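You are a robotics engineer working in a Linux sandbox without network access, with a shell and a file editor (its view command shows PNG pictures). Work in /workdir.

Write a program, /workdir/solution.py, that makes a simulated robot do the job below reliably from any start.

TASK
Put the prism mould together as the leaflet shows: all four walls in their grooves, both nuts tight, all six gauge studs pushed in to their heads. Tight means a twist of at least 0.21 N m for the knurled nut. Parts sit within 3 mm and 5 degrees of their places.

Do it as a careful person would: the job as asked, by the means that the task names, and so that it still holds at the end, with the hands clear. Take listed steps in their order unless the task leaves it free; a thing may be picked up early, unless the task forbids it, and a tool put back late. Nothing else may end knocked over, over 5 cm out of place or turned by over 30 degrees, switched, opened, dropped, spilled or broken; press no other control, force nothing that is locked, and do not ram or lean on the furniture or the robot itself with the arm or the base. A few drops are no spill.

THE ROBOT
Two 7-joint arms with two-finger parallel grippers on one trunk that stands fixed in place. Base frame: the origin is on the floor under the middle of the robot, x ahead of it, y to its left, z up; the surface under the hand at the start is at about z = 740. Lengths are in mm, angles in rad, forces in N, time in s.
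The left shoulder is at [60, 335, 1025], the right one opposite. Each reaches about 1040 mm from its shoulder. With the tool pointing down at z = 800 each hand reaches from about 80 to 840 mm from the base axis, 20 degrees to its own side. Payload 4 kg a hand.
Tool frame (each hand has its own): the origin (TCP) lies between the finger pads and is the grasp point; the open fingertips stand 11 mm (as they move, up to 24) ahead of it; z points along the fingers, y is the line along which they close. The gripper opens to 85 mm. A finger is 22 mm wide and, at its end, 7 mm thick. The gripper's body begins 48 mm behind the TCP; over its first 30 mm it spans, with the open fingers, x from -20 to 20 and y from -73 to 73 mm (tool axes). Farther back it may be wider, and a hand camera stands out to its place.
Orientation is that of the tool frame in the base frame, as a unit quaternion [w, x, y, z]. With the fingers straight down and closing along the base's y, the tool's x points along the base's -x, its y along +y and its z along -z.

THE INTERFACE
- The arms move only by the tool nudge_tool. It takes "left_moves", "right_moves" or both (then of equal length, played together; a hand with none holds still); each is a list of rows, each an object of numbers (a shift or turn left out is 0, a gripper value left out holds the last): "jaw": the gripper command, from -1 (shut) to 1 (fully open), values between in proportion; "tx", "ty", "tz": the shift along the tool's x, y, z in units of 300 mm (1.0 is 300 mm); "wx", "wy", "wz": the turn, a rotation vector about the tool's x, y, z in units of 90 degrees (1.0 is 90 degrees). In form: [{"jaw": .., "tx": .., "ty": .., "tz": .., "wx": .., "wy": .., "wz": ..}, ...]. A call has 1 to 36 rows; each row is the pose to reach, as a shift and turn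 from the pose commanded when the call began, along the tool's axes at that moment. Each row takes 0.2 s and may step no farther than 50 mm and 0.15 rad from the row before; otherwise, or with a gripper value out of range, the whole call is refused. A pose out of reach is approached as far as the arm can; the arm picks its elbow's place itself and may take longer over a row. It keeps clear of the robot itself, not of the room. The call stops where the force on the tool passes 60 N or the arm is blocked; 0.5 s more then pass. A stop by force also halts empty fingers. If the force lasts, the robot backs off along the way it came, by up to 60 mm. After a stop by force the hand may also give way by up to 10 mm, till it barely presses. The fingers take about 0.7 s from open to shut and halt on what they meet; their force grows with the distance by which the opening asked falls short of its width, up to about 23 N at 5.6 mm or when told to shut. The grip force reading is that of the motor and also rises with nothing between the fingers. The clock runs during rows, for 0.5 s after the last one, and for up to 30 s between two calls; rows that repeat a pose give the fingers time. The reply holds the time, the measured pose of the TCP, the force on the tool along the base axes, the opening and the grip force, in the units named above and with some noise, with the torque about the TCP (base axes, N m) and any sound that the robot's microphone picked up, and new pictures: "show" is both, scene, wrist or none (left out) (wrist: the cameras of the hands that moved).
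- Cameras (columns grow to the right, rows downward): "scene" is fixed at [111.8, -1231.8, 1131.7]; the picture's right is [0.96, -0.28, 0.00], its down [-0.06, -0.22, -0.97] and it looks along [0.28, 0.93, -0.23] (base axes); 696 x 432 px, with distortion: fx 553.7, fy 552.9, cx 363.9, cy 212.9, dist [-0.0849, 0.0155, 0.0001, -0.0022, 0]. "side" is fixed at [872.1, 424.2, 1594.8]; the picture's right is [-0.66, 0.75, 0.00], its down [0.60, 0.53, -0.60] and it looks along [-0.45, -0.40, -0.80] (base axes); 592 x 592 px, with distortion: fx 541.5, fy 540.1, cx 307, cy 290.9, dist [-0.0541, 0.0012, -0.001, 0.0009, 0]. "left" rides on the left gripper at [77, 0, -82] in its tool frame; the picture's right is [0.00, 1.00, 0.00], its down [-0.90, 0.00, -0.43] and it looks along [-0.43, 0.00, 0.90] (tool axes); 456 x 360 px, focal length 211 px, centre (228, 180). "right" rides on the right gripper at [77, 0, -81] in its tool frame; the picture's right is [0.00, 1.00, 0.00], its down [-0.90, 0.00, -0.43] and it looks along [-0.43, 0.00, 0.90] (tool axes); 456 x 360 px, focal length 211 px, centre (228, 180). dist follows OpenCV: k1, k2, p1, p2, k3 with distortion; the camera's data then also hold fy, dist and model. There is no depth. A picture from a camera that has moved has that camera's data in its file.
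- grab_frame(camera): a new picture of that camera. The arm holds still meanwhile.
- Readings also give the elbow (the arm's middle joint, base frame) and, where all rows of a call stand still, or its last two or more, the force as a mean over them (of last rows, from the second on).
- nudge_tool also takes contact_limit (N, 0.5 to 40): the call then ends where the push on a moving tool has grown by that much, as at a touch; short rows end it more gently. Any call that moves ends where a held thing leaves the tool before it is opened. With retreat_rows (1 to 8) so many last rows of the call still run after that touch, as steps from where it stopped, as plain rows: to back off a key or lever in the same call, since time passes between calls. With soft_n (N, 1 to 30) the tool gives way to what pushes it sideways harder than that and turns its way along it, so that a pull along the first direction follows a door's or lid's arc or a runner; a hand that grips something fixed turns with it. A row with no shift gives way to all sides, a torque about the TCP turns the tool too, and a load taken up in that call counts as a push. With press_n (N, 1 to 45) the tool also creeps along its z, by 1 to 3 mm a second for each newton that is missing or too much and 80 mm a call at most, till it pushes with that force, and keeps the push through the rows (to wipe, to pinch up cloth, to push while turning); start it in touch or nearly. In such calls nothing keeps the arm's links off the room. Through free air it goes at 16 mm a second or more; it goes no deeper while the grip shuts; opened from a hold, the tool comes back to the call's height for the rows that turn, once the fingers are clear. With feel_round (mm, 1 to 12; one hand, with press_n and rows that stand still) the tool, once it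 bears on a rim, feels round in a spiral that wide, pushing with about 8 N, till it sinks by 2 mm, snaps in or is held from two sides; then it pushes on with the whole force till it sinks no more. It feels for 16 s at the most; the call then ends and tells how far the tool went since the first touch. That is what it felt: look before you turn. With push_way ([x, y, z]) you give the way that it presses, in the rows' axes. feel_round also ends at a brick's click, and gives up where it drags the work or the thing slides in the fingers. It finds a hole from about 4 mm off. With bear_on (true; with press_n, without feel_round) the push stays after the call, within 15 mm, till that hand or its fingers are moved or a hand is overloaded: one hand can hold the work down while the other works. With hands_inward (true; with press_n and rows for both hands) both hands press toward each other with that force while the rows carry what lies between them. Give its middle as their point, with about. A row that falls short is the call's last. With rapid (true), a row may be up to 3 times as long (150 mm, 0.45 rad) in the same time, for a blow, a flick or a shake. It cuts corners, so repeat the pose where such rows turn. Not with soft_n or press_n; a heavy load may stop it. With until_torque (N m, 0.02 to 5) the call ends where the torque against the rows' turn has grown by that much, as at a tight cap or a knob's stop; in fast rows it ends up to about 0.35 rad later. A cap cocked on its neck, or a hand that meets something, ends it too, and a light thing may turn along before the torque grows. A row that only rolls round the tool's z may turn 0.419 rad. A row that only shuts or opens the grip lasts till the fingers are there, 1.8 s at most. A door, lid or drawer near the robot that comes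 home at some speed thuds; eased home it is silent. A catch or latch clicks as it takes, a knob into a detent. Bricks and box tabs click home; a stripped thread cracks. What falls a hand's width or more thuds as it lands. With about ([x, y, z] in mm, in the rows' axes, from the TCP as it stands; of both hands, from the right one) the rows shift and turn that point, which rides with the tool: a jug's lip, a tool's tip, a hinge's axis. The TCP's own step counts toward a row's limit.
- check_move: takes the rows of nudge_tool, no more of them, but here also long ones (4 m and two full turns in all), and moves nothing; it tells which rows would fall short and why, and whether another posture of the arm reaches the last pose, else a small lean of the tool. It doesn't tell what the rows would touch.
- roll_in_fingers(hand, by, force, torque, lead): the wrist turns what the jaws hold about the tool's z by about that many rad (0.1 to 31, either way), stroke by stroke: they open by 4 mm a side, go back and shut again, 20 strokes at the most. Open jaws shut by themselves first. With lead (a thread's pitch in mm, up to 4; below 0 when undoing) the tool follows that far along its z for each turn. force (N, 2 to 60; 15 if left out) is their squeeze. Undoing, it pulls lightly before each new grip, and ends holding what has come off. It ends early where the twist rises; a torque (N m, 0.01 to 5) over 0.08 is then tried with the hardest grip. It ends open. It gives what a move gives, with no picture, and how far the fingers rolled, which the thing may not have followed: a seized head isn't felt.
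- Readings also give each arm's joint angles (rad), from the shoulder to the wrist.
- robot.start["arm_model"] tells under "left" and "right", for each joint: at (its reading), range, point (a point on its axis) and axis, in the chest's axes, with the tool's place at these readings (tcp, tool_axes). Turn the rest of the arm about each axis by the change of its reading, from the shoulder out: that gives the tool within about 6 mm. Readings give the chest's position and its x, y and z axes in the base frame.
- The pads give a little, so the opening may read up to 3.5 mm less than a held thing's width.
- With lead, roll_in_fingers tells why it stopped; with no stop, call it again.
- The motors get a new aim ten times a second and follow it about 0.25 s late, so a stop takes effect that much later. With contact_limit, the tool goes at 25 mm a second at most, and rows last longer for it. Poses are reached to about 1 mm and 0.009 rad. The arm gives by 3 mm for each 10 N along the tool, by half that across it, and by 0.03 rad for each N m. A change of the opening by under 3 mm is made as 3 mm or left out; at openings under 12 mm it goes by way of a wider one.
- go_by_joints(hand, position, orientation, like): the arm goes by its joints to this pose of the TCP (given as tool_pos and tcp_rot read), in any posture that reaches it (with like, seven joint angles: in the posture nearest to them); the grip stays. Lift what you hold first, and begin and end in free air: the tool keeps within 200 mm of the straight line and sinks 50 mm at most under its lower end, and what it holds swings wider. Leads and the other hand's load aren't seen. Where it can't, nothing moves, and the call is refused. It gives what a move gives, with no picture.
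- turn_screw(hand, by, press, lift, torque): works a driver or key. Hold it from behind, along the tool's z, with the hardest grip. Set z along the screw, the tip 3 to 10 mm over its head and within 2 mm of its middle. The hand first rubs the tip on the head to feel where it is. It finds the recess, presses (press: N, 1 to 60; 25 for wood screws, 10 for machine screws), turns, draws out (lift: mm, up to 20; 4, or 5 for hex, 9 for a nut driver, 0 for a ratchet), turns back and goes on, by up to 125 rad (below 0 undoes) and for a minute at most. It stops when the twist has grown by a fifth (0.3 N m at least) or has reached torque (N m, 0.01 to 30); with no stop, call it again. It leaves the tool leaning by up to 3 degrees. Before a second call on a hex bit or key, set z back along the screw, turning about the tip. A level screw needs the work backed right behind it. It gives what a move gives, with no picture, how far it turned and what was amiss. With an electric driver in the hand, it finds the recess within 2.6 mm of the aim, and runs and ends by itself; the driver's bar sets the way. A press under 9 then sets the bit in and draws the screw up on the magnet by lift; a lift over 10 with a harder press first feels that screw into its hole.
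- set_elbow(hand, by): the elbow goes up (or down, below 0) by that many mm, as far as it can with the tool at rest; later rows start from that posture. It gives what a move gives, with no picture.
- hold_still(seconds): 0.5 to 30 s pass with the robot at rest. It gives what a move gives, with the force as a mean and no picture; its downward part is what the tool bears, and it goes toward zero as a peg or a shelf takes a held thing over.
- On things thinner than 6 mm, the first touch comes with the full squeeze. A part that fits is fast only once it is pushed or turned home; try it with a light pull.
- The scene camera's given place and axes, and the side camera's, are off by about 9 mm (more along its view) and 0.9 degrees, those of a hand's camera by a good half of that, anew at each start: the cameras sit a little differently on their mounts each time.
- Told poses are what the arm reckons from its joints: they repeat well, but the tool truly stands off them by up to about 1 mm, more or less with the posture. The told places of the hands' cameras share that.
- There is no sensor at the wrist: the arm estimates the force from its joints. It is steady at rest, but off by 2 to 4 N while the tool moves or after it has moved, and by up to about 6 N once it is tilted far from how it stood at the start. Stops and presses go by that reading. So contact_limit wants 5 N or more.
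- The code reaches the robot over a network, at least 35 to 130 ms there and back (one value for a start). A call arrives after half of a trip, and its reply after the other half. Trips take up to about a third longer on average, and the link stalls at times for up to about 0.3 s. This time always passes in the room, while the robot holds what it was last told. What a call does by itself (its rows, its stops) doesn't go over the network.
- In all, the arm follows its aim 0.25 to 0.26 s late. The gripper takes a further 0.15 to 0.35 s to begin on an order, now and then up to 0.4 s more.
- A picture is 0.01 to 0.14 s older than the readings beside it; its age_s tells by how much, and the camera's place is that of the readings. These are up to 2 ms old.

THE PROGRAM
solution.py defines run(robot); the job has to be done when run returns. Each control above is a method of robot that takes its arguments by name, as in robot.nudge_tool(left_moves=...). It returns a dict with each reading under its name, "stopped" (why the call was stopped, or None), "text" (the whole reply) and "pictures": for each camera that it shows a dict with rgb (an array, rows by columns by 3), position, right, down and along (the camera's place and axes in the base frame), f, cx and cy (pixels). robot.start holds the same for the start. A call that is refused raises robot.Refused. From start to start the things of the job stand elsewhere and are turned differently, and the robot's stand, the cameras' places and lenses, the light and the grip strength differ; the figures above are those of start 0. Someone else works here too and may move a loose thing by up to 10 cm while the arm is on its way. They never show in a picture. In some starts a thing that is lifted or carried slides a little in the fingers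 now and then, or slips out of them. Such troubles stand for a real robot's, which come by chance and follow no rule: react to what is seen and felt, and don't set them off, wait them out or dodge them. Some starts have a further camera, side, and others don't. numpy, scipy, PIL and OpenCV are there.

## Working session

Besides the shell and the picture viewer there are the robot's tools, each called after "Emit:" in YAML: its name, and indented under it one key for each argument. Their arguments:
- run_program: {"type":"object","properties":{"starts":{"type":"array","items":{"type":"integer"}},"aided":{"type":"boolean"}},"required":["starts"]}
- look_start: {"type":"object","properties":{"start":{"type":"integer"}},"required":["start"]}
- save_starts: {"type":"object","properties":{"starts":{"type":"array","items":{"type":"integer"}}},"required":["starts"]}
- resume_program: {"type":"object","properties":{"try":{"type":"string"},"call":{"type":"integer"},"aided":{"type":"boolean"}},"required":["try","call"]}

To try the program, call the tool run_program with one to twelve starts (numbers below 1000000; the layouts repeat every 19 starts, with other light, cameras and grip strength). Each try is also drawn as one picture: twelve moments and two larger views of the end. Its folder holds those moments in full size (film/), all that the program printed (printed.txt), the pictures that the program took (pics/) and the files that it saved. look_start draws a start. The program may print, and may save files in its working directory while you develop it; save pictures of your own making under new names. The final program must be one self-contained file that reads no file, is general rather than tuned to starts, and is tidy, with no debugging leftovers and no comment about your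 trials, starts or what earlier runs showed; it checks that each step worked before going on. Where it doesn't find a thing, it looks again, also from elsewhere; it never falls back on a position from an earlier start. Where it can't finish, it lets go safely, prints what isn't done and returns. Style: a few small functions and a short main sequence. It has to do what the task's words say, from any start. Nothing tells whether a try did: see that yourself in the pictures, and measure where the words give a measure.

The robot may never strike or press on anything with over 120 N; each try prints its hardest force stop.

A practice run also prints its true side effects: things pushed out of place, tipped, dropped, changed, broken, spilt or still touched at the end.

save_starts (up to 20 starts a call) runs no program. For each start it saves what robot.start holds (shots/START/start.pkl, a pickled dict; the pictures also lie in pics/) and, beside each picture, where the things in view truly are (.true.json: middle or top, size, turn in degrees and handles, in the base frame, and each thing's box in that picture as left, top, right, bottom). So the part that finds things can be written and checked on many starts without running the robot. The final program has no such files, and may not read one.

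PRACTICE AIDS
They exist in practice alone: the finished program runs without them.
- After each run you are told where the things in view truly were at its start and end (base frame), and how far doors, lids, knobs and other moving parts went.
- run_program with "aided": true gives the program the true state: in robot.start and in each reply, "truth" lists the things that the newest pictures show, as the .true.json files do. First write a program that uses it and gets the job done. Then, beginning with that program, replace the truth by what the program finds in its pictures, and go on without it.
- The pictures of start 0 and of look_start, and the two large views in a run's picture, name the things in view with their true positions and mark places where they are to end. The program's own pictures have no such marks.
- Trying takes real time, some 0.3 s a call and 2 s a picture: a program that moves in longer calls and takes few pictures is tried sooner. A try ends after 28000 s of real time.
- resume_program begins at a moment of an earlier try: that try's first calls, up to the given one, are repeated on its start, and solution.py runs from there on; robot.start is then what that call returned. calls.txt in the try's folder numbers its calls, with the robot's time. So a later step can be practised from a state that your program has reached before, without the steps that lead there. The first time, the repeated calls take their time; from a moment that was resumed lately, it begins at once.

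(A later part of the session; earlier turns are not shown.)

Emit:
run_program:
  starts: [261,262,263,264,265,266,267,268,269,273,274,279]

```text
start 261: the program ran to its end; ended at 1573 s after 632 calls; force stops 0; side effects: none; picture: runs/031_start261/film.png
truly, at the start (base frame, mm): mould base middle [525.0, 36.0, 774.0], turned -90.0 degrees; end plate middle [741.0, -12.0, 760.0], turned 172.0 degrees; end plate middle [548.0, 212.0, 760.0], turned 90.0 degrees; mould wall middle [602.0, 332.0, 766.0], turned -73.0 degrees; mould wall middle [650.0, 347.0, 766.0], turned -73.0 degrees; mould wall middle [477.0, 369.0, 760.0], turned -64.0 degrees; mould wall middle [686.0, 81.0, 760.0], turned 93.0 degrees; gauge stud middle [397.0, -126.0, 747.0], turned -113.0 degrees; gauge stud middle [537.0, -225.0, 747.0], turned -92.0 degrees; gauge stud middle [624.0, -197.0, 747.0], turned -115.0 degrees; gauge stud middle [434.0, -351.0, 747.0], turned -91.0 degrees; gauge stud middle [490.0, -340.0, 747.0], turned -111.0 degrees; gauge stud middle [662.0, -281.0, 747.0], turned -68.0 degrees; knurled nut middle [687.0, -214.0, 747.0], turned -172.0 degrees; knurled nut middle [566.0, -163.0, 747.0], turned -96.0 degrees
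truly, at the end (base frame, mm): mould base middle [525.0, 36.0, 774.0], turned -90.0 degrees; end plate middle [525.0, -51.0, 774.0], turned -90.0 degrees; end plate middle [526.0, 124.0, 774.0], turned 90.0 degrees; mould wall middle [600.0, 37.0, 774.0], turned 90.0 degrees; mould wall middle [500.0, 37.0, 774.0], turned -90.0 degrees; mould wall middle [551.0, 37.0, 774.0], turned 90.0 degrees; mould wall middle [450.0, 36.0, 774.0], turned 90.0 degrees; gauge stud middle [576.0, 131.0, 774.0], turned -168.0 degrees; gauge stud middle [475.0, 130.0, 774.0], turned -24.0 degrees; gauge stud middle [525.0, 130.0, 774.0], turned -13.0 degrees; gauge stud middle [475.0, -57.0, 774.0], turned -20.0 degrees; gauge stud middle [575.0, -57.0, 774.0], turned -54.0 degrees; gauge stud middle [525.0, -57.0, 774.0], turned -167.0 degrees; knurled nut middle [618.0, -52.0, 801.0], turned 87.0 degrees; knurled nut middle [433.0, 124.0, 801.0], turned -34.0 degrees
Looking again: the nut slipped out
The mould is put together.

start 262: the program ran to its end; ended at 1421 s after 568 calls; force stops 0; side effects: none; picture: runs/031_start262/film.png
truly, at the start (base frame, mm): mould base middle [549.0, -84.0, 774.0], turned -90.0 degrees; end plate middle [523.0, -246.0, 760.0], turned 100.0 degrees; end plate middle [496.0, 85.0, 760.0], turned 104.0 degrees; mould wall middle [678.0, 228.0, 760.0], turned 56.0 degrees; mould wall middle [436.0, 280.0, 766.0], turned -77.0 degrees; mould wall middle [485.0, 291.0, 766.0], turned -77.0 degrees; mould wall middle [534.0, 302.0, 766.0], turned -77.0 degrees; gauge stud middle [351.0, -275.0, 747.0], turned -119.0 degrees; gauge stud middle [580.0, -315.0, 747.0], turned -78.0 degrees; gauge stud middle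 [521.0, -342.0, 747.0], turned -112.0 degrees; gauge stud middle [428.0, -464.0, 747.0], turned -75.0 degrees; gauge stud middle [599.0, -422.0, 747.0], turned -52.0 degrees; gauge stud middle [412.0, -330.0, 747.0], turned -114.0 degrees; knurled nut middle [720.0, -326.0, 747.0], turned 62.0 degrees; knurled nut middle [366.0, -395.0, 747.0], turned -50.0 degrees; wooden holder middle [461.0, 286.0, 748.0], turned -77.0 degrees
truly, at the end (base frame, mm): mould base middle [549.0, -84.0, 774.0], turned -90.0 degrees; end plate middle [549.0, -172.0, 774.0], turned -90.0 degrees; end plate middle [549.0, 4.0, 774.0], turned 90.0 degrees; mould wall middle [474.0, -84.0, 774.0], turned -90.0 degrees; mould wall middle [574.0, -83.0, 774.0], turned -90.0 degrees; mould wall middle [624.0, -84.0, 774.0], turned -90.0 degrees; mould wall middle [524.0, -83.0, 774.0], turned 90.0 degrees; gauge stud middle [599.0, -178.0, 774.0], turned 13.0 degrees; gauge stud middle [549.0, -178.0, 774.0], turned 124.0 degrees; gauge stud middle [549.0, 10.0, 774.0], turned -19.0 degrees; gauge stud middle [500.0, 10.0, 774.0], turned 20.0 degrees; gauge stud middle [499.0, -177.0, 774.0], turned -132.0 degrees; gauge stud middle [600.0, 10.0, 774.0], turned 61.0 degrees; knurled nut middle [457.0, 4.0, 801.0], turned 142.0 degrees; knurled nut middle [641.0, -172.0, 801.0], turned -135.0 degrees; wooden holder middle [460.0, 286.0, 748.0], turned -77.0 degrees
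The mould is put together.

start 263: the program ran to its end; ended at 1436 s after 567 calls; force stops 0; side effects: none; picture: runs/031_start263/film.png
truly, at the start (base frame, mm): mould base middle [611.0, 23.0, 774.0], turned 95.0 degrees; end plate middle [352.0, -15.0, 760.0], turned 177.0 degrees; end plate middle [358.0, 265.0, 760.0], turned -19.0 degrees; mould wall middle [443.0, 350.0, 766.0], turned -90.0 degrees; mould wall middle [493.0, 350.0, 766.0], turned -90.0 degrees; mould wall middle [707.0, 360.0, 760.0], turned 96.0 degrees; mould wall middle [586.0, 209.0, 760.0], turned -166.0 degrees; gauge stud middle [417.0, -207.0, 747.0], turned -109.0 degrees; gauge stud middle [481.0, -155.0, 747.0], turned -105.0 degrees; gauge stud middle [640.0, -133.0, 747.0], turned -87.0 degrees; gauge stud middle [510.0, -252.0, 747.0], turned -106.0 degrees; gauge stud middle [373.0, -326.0, 747.0], turned -123.0 degrees; gauge stud middle [434.0, -313.0, 747.0], turned -123.0 degrees; knurled nut middle [444.0, -404.0, 747.0], turned 153.0 degrees; knurled nut middle [454.0, -77.0, 747.0], turned -69.0 degrees; wooden holder middle [518.0, 350.0, 748.0], turned -90.0 degrees
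truly, at the end (base frame, mm): mould base middle [611.0, 23.0, 774.0], turned 95.0 degrees; end plate middle [605.0, 111.0, 774.0], turned 95.0 degrees; end plate middle [618.0, -65.0, 774.0], turned -85.0 degrees; mould wall middle [686.0, 30.0, 774.0], turned -85.0 degrees; mould wall middle [537.0, 17.0, 774.0], turned 95.0 degrees; mould wall middle [637.0, 25.0, 774.0], turned -85.0 degrees; mould wall middle [586.0, 21.0, 774.0], turned -85.0 degrees; gauge stud middle [654.0, 121.0, 774.0], turned -18.0 degrees; gauge stud middle [604.0, 117.0, 774.0], turned -19.0 degrees; gauge stud middle [669.0, -67.0, 774.0], turned 133.0 degrees; gauge stud middle [619.0, -71.0, 774.0], turned -152.0 degrees; gauge stud middle [569.0, -74.0, 774.0], turned -33.0 degrees; gauge stud middle [554.0, 113.0, 774.0], turned 173.0 degrees; knurled nut middle [711.0, -57.0, 801.0], turned 77.0 degrees; knurled nut middle [512.0, 103.0, 801.0], turned -13.0 degrees; wooden holder middle [518.0, 350.0, 748.0], turned -90.0 degrees
The mould is put together.

start 264: the program ran to its end; ended at 2014 s after 825 calls; force stops 0; side effects: none; picture: runs/031_start264/film.png
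truly, at the start (base frame, mm): mould base middle [487.0, 127.0, 774.0], turned 103.0 degrees; end plate middle [675.0, -143.0, 760.0], turned -105.0 degrees; end plate middle [564.0, 324.0, 760.0], turned 75.0 degrees; mould wall middle [368.0, 381.0, 760.0], turned -97.0 degrees; mould wall middle [687.0, 528.0, 760.0], turned 122.0 degrees; mould wall middle [534.0, 460.0, 766.0], turned -84.0 degrees; mould wall middle [584.0, 465.0, 766.0], turned -84.0 degrees; gauge stud middle [375.0, -133.0, 747.0], turned -121.0 degrees; gauge stud middle [504.0, -135.0, 747.0], turned -96.0 degrees; gauge stud middle [624.0, -66.0, 747.0], turned -96.0 degrees; gauge stud middle [443.0, -100.0, 747.0], turned -117.0 degrees; gauge stud middle [467.0, -234.0, 747.0], turned -117.0 degrees; gauge stud middle [522.0, -241.0, 747.0], turned -83.0 degrees; knurled nut middle [367.0, -245.0, 747.0], turned -35.0 degrees; knurled nut middle [648.0, -239.0, 747.0], turned -62.0 degrees; wooden holder middle [509.0, 457.0, 748.0], turned -84.0 degrees
truly, at the end (base frame, mm): mould base middle [487.0, 127.0, 774.0], turned 103.0 degrees; end plate middle [506.0, 41.0, 774.0], turned -77.0 degrees; end plate middle [467.0, 213.0, 774.0], turned 103.0 degrees; mould wall middle [511.0, 132.0, 774.0], turned -77.0 degrees; mould wall middle [414.0, 110.0, 774.0], turned -77.0 degrees; mould wall middle [462.0, 121.0, 774.0], turned 103.0 degrees; mould wall middle [560.0, 144.0, 774.0], turned -77.0 degrees; gauge stud middle [515.0, 230.0, 774.0], turned -151.0 degrees; gauge stud middle [507.0, 35.0, 774.0], turned -179.0 degrees; gauge stud middle [466.0, 219.0, 774.0], turned -1.0 degrees; gauge stud middle [459.0, 24.0, 774.0], turned 1.0 degrees; gauge stud middle [556.0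, 46.0, 774.0], turned -9.0 degrees; gauge stud middle [417.0, 207.0, 774.0], turned 58.0 degrees; knurled nut middle [596.0, 62.0, 801.0], turned -139.0 degrees; knurled nut middle [377.0, 192.0, 801.0], turned 18.0 degrees; wooden holder middle [521.0, 455.0, 748.0], turned -82.0 degrees
Looking again: the wall slipped out
Looking again: the wall slipped out
Looking again: no hand can take up the wall
The mould is put together.

start 265: the program ran to its end; ended at 1578 s after 625 calls; force stops 0; side effects: none; picture: runs/031_start265/film.png
truly, at the start (base frame, mm): mould base middle [498.0, -27.0, 774.0], turned -23.0 degrees; end plate middle [363.0, -344.0, 760.0], turned 163.0 degrees; end plate middle [546.0, 176.0, 760.0], turned 90.0 degrees; mould wall middle [358.0, 347.0, 760.0], turned 73.0 degrees; mould wall middle [493.0, 300.0, 766.0], turned -90.0 degrees; mould wall middle [543.0, 300.0, 766.0], turned -90.0 degrees; mould wall middle [693.0, 296.0, 760.0], turned -119.0 degrees; gauge stud middle [479.0, -210.0, 747.0], turned -61.0 degrees; gauge stud middle [507.0, -275.0, 747.0], turned -99.0 degrees; gauge stud middle [615.0, -311.0, 747.0], turned -116.0 degrees; gauge stud middle [443.0, -329.0, 747.0], turned -79.0 degrees; gauge stud middle [594.0, -376.0, 747.0], turned -114.0 degrees; gauge stud middle [463.0, -401.0, 747.0], turned -62.0 degrees; knurled nut middle [682.0, -40.0, 747.0], turned -179.0 degrees; knurled nut middle [598.0, -232.0, 747.0], turned 46.0 degrees; wooden holder middle [518.0, 300.0, 748.0], turned -90.0 degrees
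truly, at the end (base frame, mm): mould base middle [498.0, -27.0, 774.0], turned -23.0 degrees; end plate middle [579.0, -62.0, 774.0], turned -23.0 degrees; end plate middle [418.0, 8.0, 774.0], turned 157.0 degrees; mould wall middle [489.0, -49.0, 774.0], turned -23.0 degrees; mould wall middle [469.0, -96.0, 774.0], turned 157.0 degrees; mould wall middle [508.0, -3.0, 774.0], turned 157.0 degrees; mould wall middle [528.0, 43.0, 774.0], turned -23.0 degrees; gauge stud middle [432.0, 57.0, 774.0], turned -66.0 degrees; gauge stud middle [392.0, -35.0, 774.0], turned 33.0 degrees; gauge stud middle [565.0, -110.0, 774.0], turned 125.0 degrees; gauge stud middle [605.0, -18.0, 774.0], turned 55.0 degrees; gauge stud middle [412.0, 10.0, 774.0], turned 179.0 degrees; gauge stud middle [585.0, -64.0, 774.0], turned 53.0 degrees; knurled nut middle [381.0, -77.0, 801.0], turned 53.0 degrees; knurled nut middle [615.0, 23.0, 801.0], turned 30.0 degrees; wooden holder middle [518.0, 300.0, 748.0], turned -90.0 degrees
Looking again: the fingers missed the nut
The mould is put together.

start 266: the program ran to its end; ended at 1648 s after 647 calls; force stops 0; side effects: none; picture: runs/031_start266/film.png
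truly, at the start (base frame, mm): mould base middle [492.0, -17.0, 774.0], turned -88.0 degrees; end plate middle [552.0, -210.0, 760.0], turned 87.0 degrees; end plate middle [470.0, 179.0, 760.0], turned -90.0 degrees; mould wall middle [464.0, 327.0, 766.0], turned -92.0 degrees; mould wall middle [673.0, 160.0, 760.0], turned -119.0 degrees; mould wall middle [360.0, 302.0, 760.0], turned 78.0 degrees; mould wall middle [393.0, 131.0, 760.0], turned 178.0 degrees; gauge stud middle [365.0, -246.0, 747.0], turned -53.0 degrees; gauge stud middle [449.0, -301.0, 747.0], turned -105.0 degrees; gauge stud middle [529.0, -279.0, 747.0], turned -72.0 degrees; gauge stud middle [380.0, -312.0, 747.0], turned -55.0 degrees; gauge stud middle [483.0, -385.0, 747.0], turned -87.0 degrees; gauge stud middle [648.0, -294.0, 747.0], turned -68.0 degrees; knurled nut middle [612.0, -398.0, 747.0], turned -148.0 degrees; knurled nut middle [396.0, -456.0, 747.0], turned -120.0 degrees; wooden holder middle [539.0, 325.0, 748.0], turned -92.0 degrees
truly, at the end (base frame, mm): mould base middle [492.0, -17.0, 774.0], turned -88.0 degrees; end plate middle [494.0, -105.0, 774.0], turned -89.0 degrees; end plate middle [490.0, 71.0, 774.0], turned 91.0 degrees; mould wall middle [567.0, -14.0, 774.0], turned -88.0 degrees; mould wall middle [467.0, -17.0, 774.0], turned 91.0 degrees; mould wall middle [517.0, -16.0, 774.0], turned -89.0 degrees; mould wall middle [417.0, -19.0, 774.0], turned 91.0 degrees; gauge stud middle [540.0, 79.0, 774.0], turned -166.0 degrees; gauge stud middle [445.0, -112.0, 774.0], turned 50.0 degrees; gauge stud middle [440.0, 76.0, 774.0], turned -153.0 degrees; gauge stud middle [490.0, 77.0, 774.0], turned 13.0 degrees; gauge stud middle [494.0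, -111.0, 774.0], turned -141.0 degrees; gauge stud middle [544.0, -109.0, 774.0], turned -135.0 degrees; knurled nut middle [398.0, 69.0, 801.0], turned -67.0 degrees; knurled nut middle [587.0, -102.0, 801.0], turned 158.0 degrees; wooden holder middle [539.0, 325.0, 748.0], turned -91.0 degrees
Looking again: the end plate slipped out
The mould is put together.

start 267: the program ran to its end; ended at 1468 s after 568 calls; force stops 0; side effects: none; picture: runs/031_start267/film.png
truly, at the start (base frame, mm): mould base middle [565.0, 91.0, 774.0], turned -77.0 degrees; end plate middle [360.0, -88.0, 760.0], turned -11.0 degrees; end plate middle [613.0, 326.0, 760.0], turned 86.0 degrees; mould wall middle [545.0, 470.0, 766.0], turned -77.0 degrees; mould wall middle [408.0, 288.0, 760.0], turned 91.0 degrees; mould wall middle [390.0, 524.0, 760.0], turned 95.0 degrees; mould wall middle [731.0, 186.0, 760.0], turned 90.0 degrees; gauge stud middle [447.0, -131.0, 747.0], turned -80.0 degrees; gauge stud middle [499.0, -120.0, 747.0], turned -100.0 degrees; gauge stud middle [655.0, -131.0, 747.0], turned -93.0 degrees; gauge stud middle [392.0, -247.0, 747.0], turned -60.0 degrees; gauge stud middle [493.0, -188.0, 747.0], turned -90.0 degrees; gauge stud middle [597.0, -112.0, 747.0], turned -115.0 degrees; knurled nut middle [622.0, -253.0, 747.0], turned 24.0 degrees; knurled nut middle [619.0, -193.0, 747.0], turned -128.0 degrees; wooden holder middle [619.0, 487.0, 748.0], turned -77.0 degrees
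truly, at the end (base frame, mm): mould base middle [564.0, 91.0, 774.0], turned -77.0 degrees; end plate middle [545.0, 177.0, 774.0], turned 103.0 degrees; end plate middle [584.0, 5.0, 774.0], turned -77.0 degrees; mould wall middle [492.0, 74.0, 774.0], turned 103.0 degrees; mould wall middle [589.0, 97.0, 774.0], turned -77.0 degrees; mould wall middle [540.0, 85.0, 774.0], turned 103.0 degrees; mould wall middle [638.0, 108.0, 774.0], turned -77.0 degrees; gauge stud middle [585.0, -1.0, 774.0], turned 150.0 degrees; gauge stud middle [592.0, 194.0, 774.0], turned 1.0 degrees; gauge stud middle [536.0, -12.0, 774.0], turned 26.0 degrees; gauge stud middle [634.0, 10.0, 774.0], turned -26.0 degrees; gauge stud middle [544.0, 183.0, 774.0], turned 168.0 degrees; gauge stud middle [495.0, 172.0, 774.0], turned -179.0 degrees; knurled nut middle [674.0, 26.0, 801.0], turned -66.0 degrees; knurled nut middle [455.0, 156.0, 801.0], turned -52.0 degrees; wooden holder middle [619.0, 487.0, 748.0], turned -77.0 degrees
The mould is put together.

start 268: the program ran to its end; ended at 1704 s after 687 calls; force stops 0; side effects: none; picture: runs/031_start268/film.png
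truly, at the start (base frame, mm): mould base middle [698.0, 125.0, 774.0], turned -171.0 degrees; end plate middle [562.0, -67.0, 760.0], turned 111.0 degrees; end plate middle [455.0, 207.0, 760.0], turned 6.0 degrees; mould wall middle [571.0, 420.0, 766.0], turned -91.0 degrees; mould wall middle [601.0, 302.0, 760.0], turned -178.0 degrees; mould wall middle [671.0, 418.0, 766.0], turned -91.0 degrees; mould wall middle [811.0, 382.0, 760.0], turned -121.0 degrees; gauge stud middle [521.0, -198.0, 747.0], turned -97.0 degrees; gauge stud middle [693.0, -216.0, 747.0], turned -53.0 degrees; gauge stud middle [767.0, -68.0, 747.0], turned -65.0 degrees; gauge stud middle [470.0, -181.0, 747.0], turned -99.0 degrees; gauge stud middle [597.0, -279.0, 747.0], turned -98.0 degrees; gauge stud middle [751.0, -264.0, 747.0], turned -59.0 degrees; knurled nut middle [702.0, -289.0, 747.0], turned 96.0 degrees; knurled nut middle [665.0, -341.0, 747.0], turned 157.0 degrees; wooden holder middle [646.0, 419.0, 748.0], turned -91.0 degrees
truly, at the end (base frame, mm): mould base middle [698.0, 125.0, 774.0], turned -171.0 degrees; end plate middle [611.0, 112.0, 774.0], turned -172.0 degrees; end plate middle [785.0, 137.0, 774.0], turned 8.0 degrees; mould wall middle [688.0, 199.0, 774.0], turned -172.0 degrees; mould wall middle [695.0, 149.0, 774.0], turned -172.0 degrees; mould wall middle [702.0, 100.0, 774.0], turned 8.0 degrees; mould wall middle [710.0, 51.0, 774.0], turned -172.0 degrees; gauge stud middle [798.0, 89.0, 774.0], turned -130.0 degrees; gauge stud middle [605.0, 111.0, 774.0], turned 45.0 degrees; gauge stud middle [791.0, 138.0, 774.0], turned -111.0 degrees; gauge stud middle [598.0, 160.0, 774.0], turned -94.0 degrees; gauge stud middle [784.0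, 187.0, 774.0], turned -68.0 degrees; gauge stud middle [612.0, 62.0, 774.0], turned 122.0 degrees; knurled nut middle [625.0, 21.0, 801.0], turned -96.0 degrees; knurled nut middle [772.0, 229.0, 801.0], turned 155.0 degrees; wooden holder middle [644.0, 419.0, 748.0], turned -91.0 degrees
Looking again: the fingers missed the nut
The mould is put together.

start 269: the program ran to its end; ended at 1474 s after 584 calls; force stops 0; side effects: none; picture: runs/031_start269/film.png
truly, at the start (base frame, mm): mould base middle [543.0, 114.0, 774.0], turned 84.0 degrees; end plate middle [672.0, -59.0, 760.0], turned -83.0 degrees; end plate middle [502.0, 319.0, 760.0], turned 79.0 degrees; mould wall middle [380.0, 96.0, 760.0], turned 89.0 degrees; mould wall middle [750.0, 343.0, 760.0], turned -105.0 degrees; mould wall middle [583.0, 504.0, 766.0], turned -67.0 degrees; mould wall middle [629.0, 524.0, 766.0], turned -67.0 degrees; gauge stud middle [390.0, -77.0, 747.0], turned -85.0 degrees; gauge stud middle [507.0, -104.0, 747.0], turned -120.0 degrees; gauge stud middle [641.0, -154.0, 747.0], turned -99.0 degrees; gauge stud middle [481.0, -183.0, 747.0], turned -106.0 degrees; gauge stud middle [539.0, -234.0, 747.0], turned -66.0 degrees; gauge stud middle [641.0, -228.0, 747.0], turned -80.0 degrees; knurled nut middle [643.0, -282.0, 747.0], turned 85.0 degrees; knurled nut middle [443.0, -54.0, 747.0], turned 133.0 degrees; wooden holder middle [561.0, 494.0, 748.0], turned -67.0 degrees
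truly, at the end (base frame, mm): mould base middle [543.0, 114.0, 774.0], turned 84.0 degrees; end plate middle [533.0, 27.0, 774.0], turned -97.0 degrees; end plate middle [554.0, 202.0, 774.0], turned 83.0 degrees; mould wall middle [468.0, 123.0, 774.0], turned 83.0 degrees; mould wall middle [618.0, 106.0, 774.0], turned -97.0 degrees; mould wall middle [518.0, 117.0, 774.0], turned 83.0 degrees; mould wall middle [568.0, 111.0, 774.0], turned -97.0 degrees; gauge stud middle [604.0, 202.0, 774.0], turned -31.0 degrees; gauge stud middle [483.0, 27.0, 774.0], turned 161.0 degrees; gauge stud middle [504.0, 214.0, 774.0], turned -79.0 degrees; gauge stud middle [533.0, 21.0, 774.0], turned -27.0 degrees; gauge stud middle [555.0, 208.0, 774.0], turned 15.0 degrees; gauge stud middle [582.0, 15.0, 774.0], turned -23.0 degrees; knurled nut middle [462.0, 212.0, 801.0], turned 165.0 degrees; knurled nut middle [625.0, 17.0, 801.0], turned -1.0 degrees; wooden holder middle [559.0, 494.0, 748.0], turned -67.0 degrees
The mould is put together.

start 273: the program ran to its end; ended at 1577 s after 597 calls; force stops 0; side effects: none; picture: runs/031_start273/film.png
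truly, at the start (base frame, mm): mould base middle [649.0, -2.0, 774.0], turned 9.0 degrees; end plate middle [470.0, -44.0, 760.0], turned -168.0 degrees; end plate middle [532.0, 167.0, 760.0], turned 87.0 degrees; mould wall middle [421.0, 286.0, 766.0], turned -87.0 degrees; mould wall middle [471.0, 289.0, 766.0], turned -87.0 degrees; mould wall middle [521.0, 292.0, 766.0], turned -87.0 degrees; mould wall middle [773.0, 313.0, 760.0], turned -102.0 degrees; gauge stud middle [437.0, -284.0, 747.0], turned -116.0 degrees; gauge stud middle [660.0, -205.0, 747.0], turned -54.0 degrees; gauge stud middle [504.0, -286.0, 747.0], turned -126.0 degrees; gauge stud middle [559.0, -268.0, 747.0], turned -75.0 degrees; gauge stud middle [644.0, -370.0, 747.0], turned -73.0 degrees; gauge stud middle [552.0, -399.0, 747.0], turned -113.0 degrees; knurled nut middle [717.0, -350.0, 747.0], turned -4.0 degrees; knurled nut middle [433.0, -227.0, 747.0], turned -103.0 degrees; wooden holder middle [496.0, 290.0, 748.0], turned -87.0 degrees
truly, at the end (base frame, mm): mould base middle [649.0, -2.0, 774.0], turned 9.0 degrees; end plate middle [562.0, -15.0, 774.0], turned -172.0 degrees; end plate middle [736.0, 11.0, 774.0], turned 8.0 degrees; mould wall middle [638.0, 73.0, 774.0], turned -172.0 degrees; mould wall middle [653.0, -27.0, 774.0], turned 9.0 degrees; mould wall middle [645.0, 22.0, 774.0], turned 8.0 degrees; mould wall middle [660.0, -76.0, 774.0], turned -171.0 degrees; gauge stud middle [742.0, 12.0, 774.0], turned -94.0 degrees; gauge stud middle [563.0, -65.0, 774.0], turned -41.0 degrees; gauge stud middle [556.0, -16.0, 774.0], turned -68.0 degrees; gauge stud middle [548.0, 34.0, 774.0], turned 110.0 degrees; gauge stud middle [749.0, -37.0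, 774.0], turned 71.0 degrees; gauge stud middle [734.0, 61.0, 774.0], turned -69.0 degrees; knurled nut middle [576.0, -106.0, 801.0], turned 179.0 degrees; knurled nut middle [722.0, 102.0, 801.0], turned -73.0 degrees; wooden holder middle [495.0, 290.0, 748.0], turned -87.0 degrees
The mould is put together.

start 274: the program ran to its end; ended at 1556 s after 610 calls; force stops 0; side effects: none; picture: runs/031_start274/film.png
truly, at the start (base frame, mm): mould base middle [640.0, -39.0, 774.0], turned -90.0 degrees; end plate middle [473.0, -215.0, 760.0], turned 8.0 degrees; end plate middle [690.0, 160.0, 760.0], turned 79.0 degrees; mould wall middle [468.0, 275.0, 760.0], turned 77.0 degrees; mould wall middle [479.0, 90.0, 760.0], turned -80.0 degrees; mould wall middle [638.0, 310.0, 766.0], turned -91.0 degrees; mould wall middle [842.0, 330.0, 760.0], turned -66.0 degrees; gauge stud middle [532.0, -216.0, 747.0], turned -73.0 degrees; gauge stud middle [609.0, -294.0, 747.0], turned -89.0 degrees; gauge stud middle [722.0, -259.0, 747.0], turned -67.0 degrees; gauge stud middle [573.0, -265.0, 747.0], turned -91.0 degrees; gauge stud middle [473.0, -374.0, 747.0], turned -109.0 degrees; gauge stud middle [603.0, -403.0, 747.0], turned -82.0 degrees; knurled nut middle [862.0, -438.0, 747.0], turned 20.0 degrees; knurled nut middle [752.0, -196.0, 747.0], turned -155.0 degrees; wooden holder middle [613.0, 311.0, 748.0], turned -91.0 degrees
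truly, at the end (base frame, mm): mould base middle [640.0, -39.0, 774.0], turned -90.0 degrees; end plate middle [641.0, -127.0, 774.0], turned -90.0 degrees; end plate middle [640.0, 49.0, 774.0], turned 90.0 degrees; mould wall middle [665.0, -39.0, 774.0], turned 90.0 degrees; mould wall middle [716.0, -39.0, 774.0], turned 91.0 degrees; mould wall middle [615.0, -39.0, 774.0], turned 91.0 degrees; mould wall middle [565.0, -40.0, 774.0], turned 90.0 degrees; gauge stud middle [639.0, 55.0, 774.0], turned -13.0 degrees; gauge stud middle [591.0, -133.0, 774.0], turned 168.0 degrees; gauge stud middle [641.0, -133.0, 774.0], turned 160.0 degrees; gauge stud middle [589.0, 54.0, 774.0], turned 157.0 degrees; gauge stud middle [690.0, 55.0, 774.0], turned 166.0 degrees; gauge stud middle [691.0, -132.0, 774.0], turned -145.0 degrees; knurled nut middle [732.0, -126.0, 801.0], turned 142.0 degrees; knurled nut middle [547.0, 48.0, 801.0], turned -92.0 degrees; wooden holder middle [613.0, 311.0, 748.0], turned -91.0 degrees
The mould is put together.

start 279: the program ran to its end; ended at 1700 s after 704 calls; force stops 0; side effects: none; picture: runs/031_start279/film.png
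truly, at the start (base frame, mm): mould base middle [569.0, -7.0, 774.0], turned 17.0 degrees; end plate middle [514.0, -204.0, 760.0], turned -103.0 degrees; end plate middle [518.0, 182.0, 760.0], turned 86.0 degrees; mould wall middle [360.0, 316.0, 760.0], turned 108.0 degrees; mould wall middle [722.0, 307.0, 760.0], turned 84.0 degrees; mould wall middle [543.0, 300.0, 766.0], turned -90.0 degrees; mould wall middle [593.0, 300.0, 766.0], turned -90.0 degrees; gauge stud middle [359.0, -284.0, 747.0], turned -89.0 degrees; gauge stud middle [358.0, -212.0, 747.0], turned -62.0 degrees; gauge stud middle [446.0, -277.0, 747.0], turned -95.0 degrees; gauge stud middle [403.0, -302.0, 747.0], turned -96.0 degrees; gauge stud middle [514.0, -293.0, 747.0], turned -66.0 degrees; gauge stud middle [669.0, -392.0, 747.0], turned -58.0 degrees; knurled nut middle [656.0, -217.0, 747.0], turned 41.0 degrees; knurled nut middle [559.0, -476.0, 747.0], turned 19.0 degrees; wooden holder middle [518.0, 300.0, 748.0], turned -90.0 degrees
truly, at the end (base frame, mm): mould base middle [569.0, -7.0, 774.0], turned 17.0 degrees; end plate middle [485.0, -32.0, 774.0], turned -164.0 degrees; end plate middle [653.0, 18.0, 774.0], turned 16.0 degrees; mould wall middle [576.0, -31.0, 774.0], turned 16.0 degrees; mould wall middle [547.0, 65.0, 774.0], turned 16.0 degrees; mould wall middle [590.0, -79.0, 774.0], turned -164.0 degrees; mould wall middle [562.0, 17.0, 774.0], turned 16.0 degrees; gauge stud middle [659.0, 19.0, 774.0], turned 117.0 degrees; gauge stud middle [464.0, 15.0, 774.0], turned -62.0 degrees; gauge stud middle [645.0, 67.0, 774.0], turned 110.0 degrees; gauge stud middle [493.0, -81.0, 774.0], turned 118.0 degrees; gauge stud middle [673.0, -28.0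, 774.0], turned 93.0 degrees; gauge stud middle [479.0, -33.0, 774.0], turned 118.0 degrees; knurled nut middle [511.0, -120.0, 801.0], turned -145.0 degrees; knurled nut middle [627.0, 106.0, 801.0], turned 42.0 degrees; wooden holder middle [517.0, 300.0, 748.0], turned -90.0 degrees
Looking again: the gauge stud does not find its way in
The mould is put together.
```

```bash
cd /workdir && md5sum solution.py keep/final_v4.py && wc -l solution.py && ls runs | tail -15 && ls runs/031_start264 && python -m py_compile solution.py && echo compiled && grep -nE "open\(|pickle|truth|imwrite|\.save\(|start ?[0-9]+|TODO|debug" solution.py | head
```

```text
e65795f180a24865a890b69d75bd6470  solution.py
e65795f180a24865a890b69d75bd6470  keep/final_v4.py
1800 solution.py
029_start254
029_start260
030_start260
031_start261
031_start262
031_start263
031_start264
031_start265
031_start266
031_start267
031_start268
031_start269
031_start273
031_start274
031_start279
calls.txt
film
film.png
pics
printed.txt
solution.py
compiled
```

View /workdir/runs/031_start264/film.png

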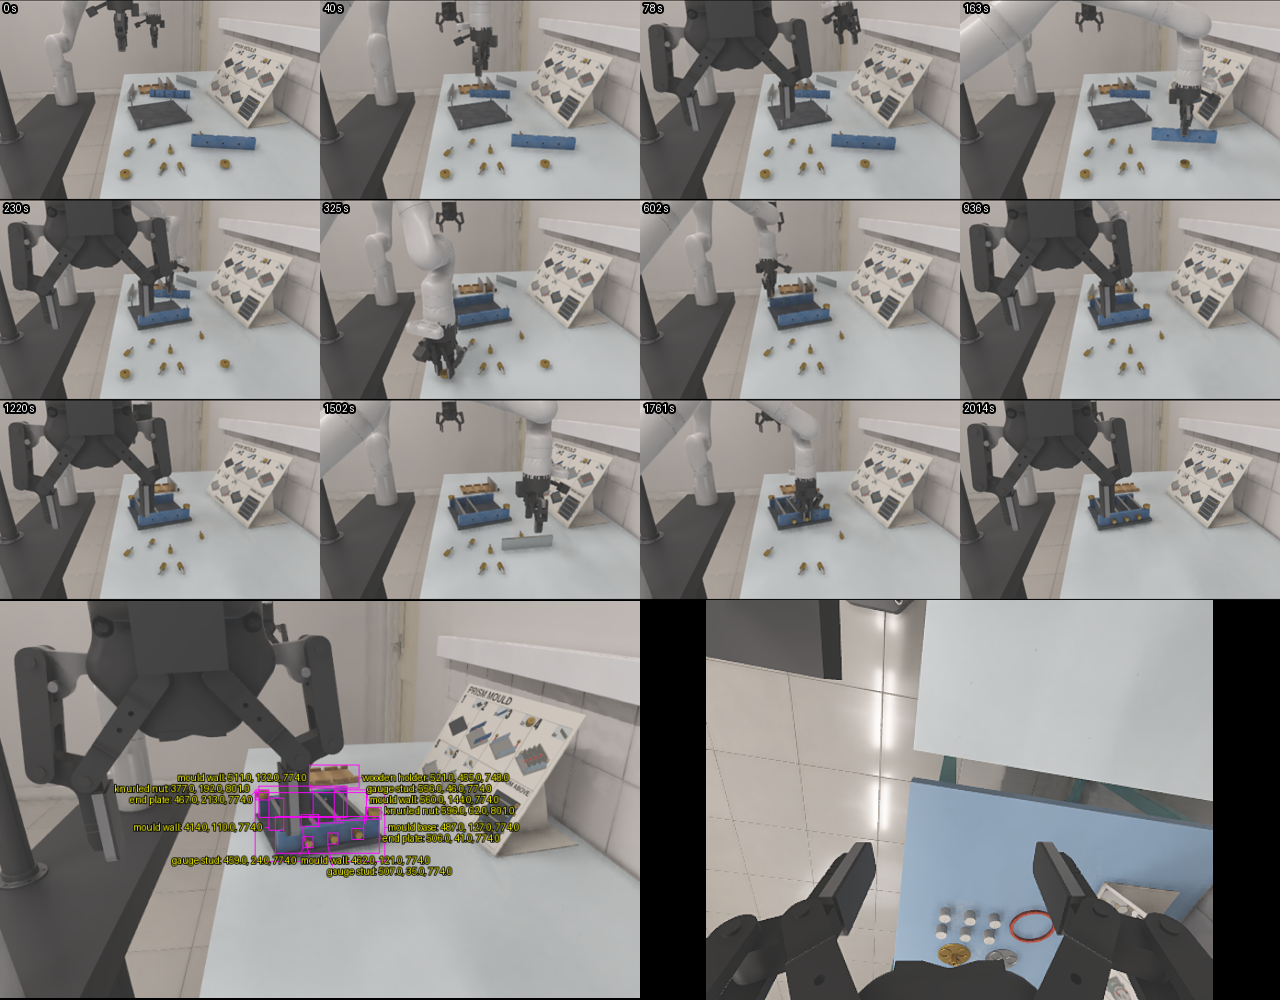

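```bash
cd /workdir && for d in runs/031_start*; do echo "== $d ($(md5sum < $d/solution.py | cut -c1-8))"; cat $d/printed.txt | head -20; done
```

```text
== runs/031_start261 (e65795f1)
Looking again: the nut slipped out
The mould is put together.
== runs/031_start262 (e65795f1)
The mould is put together.
== runs/031_start263 (e65795f1)
The mould is put together.
== runs/031_start264 (e65795f1)
Looking again: the wall slipped out
Looking again: the wall slipped out
Looking again: no hand can take up the wall
The mould is put together.
== runs/031_start265 (e65795f1)
Looking again: the fingers missed the nut
The mould is put together.
== runs/031_start266 (e65795f1)
Looking again: the end plate slipped out
The mould is put together.
== runs/031_start267 (e65795f1)
The mould is put together.
== runs/031_start268 (e65795f1)
Looking again: the fingers missed the nut
The mould is put together.
== runs/031_start269 (e65795f1)
The mould is put together.
== runs/031_start273 (e65795f1)
The mould is put together.
== runs/031_start274 (e65795f1)
The mould is put together.
== runs/031_start279 (e65795f1)
Looking again: the gauge stud does not find its way in
The mould is put together.
```

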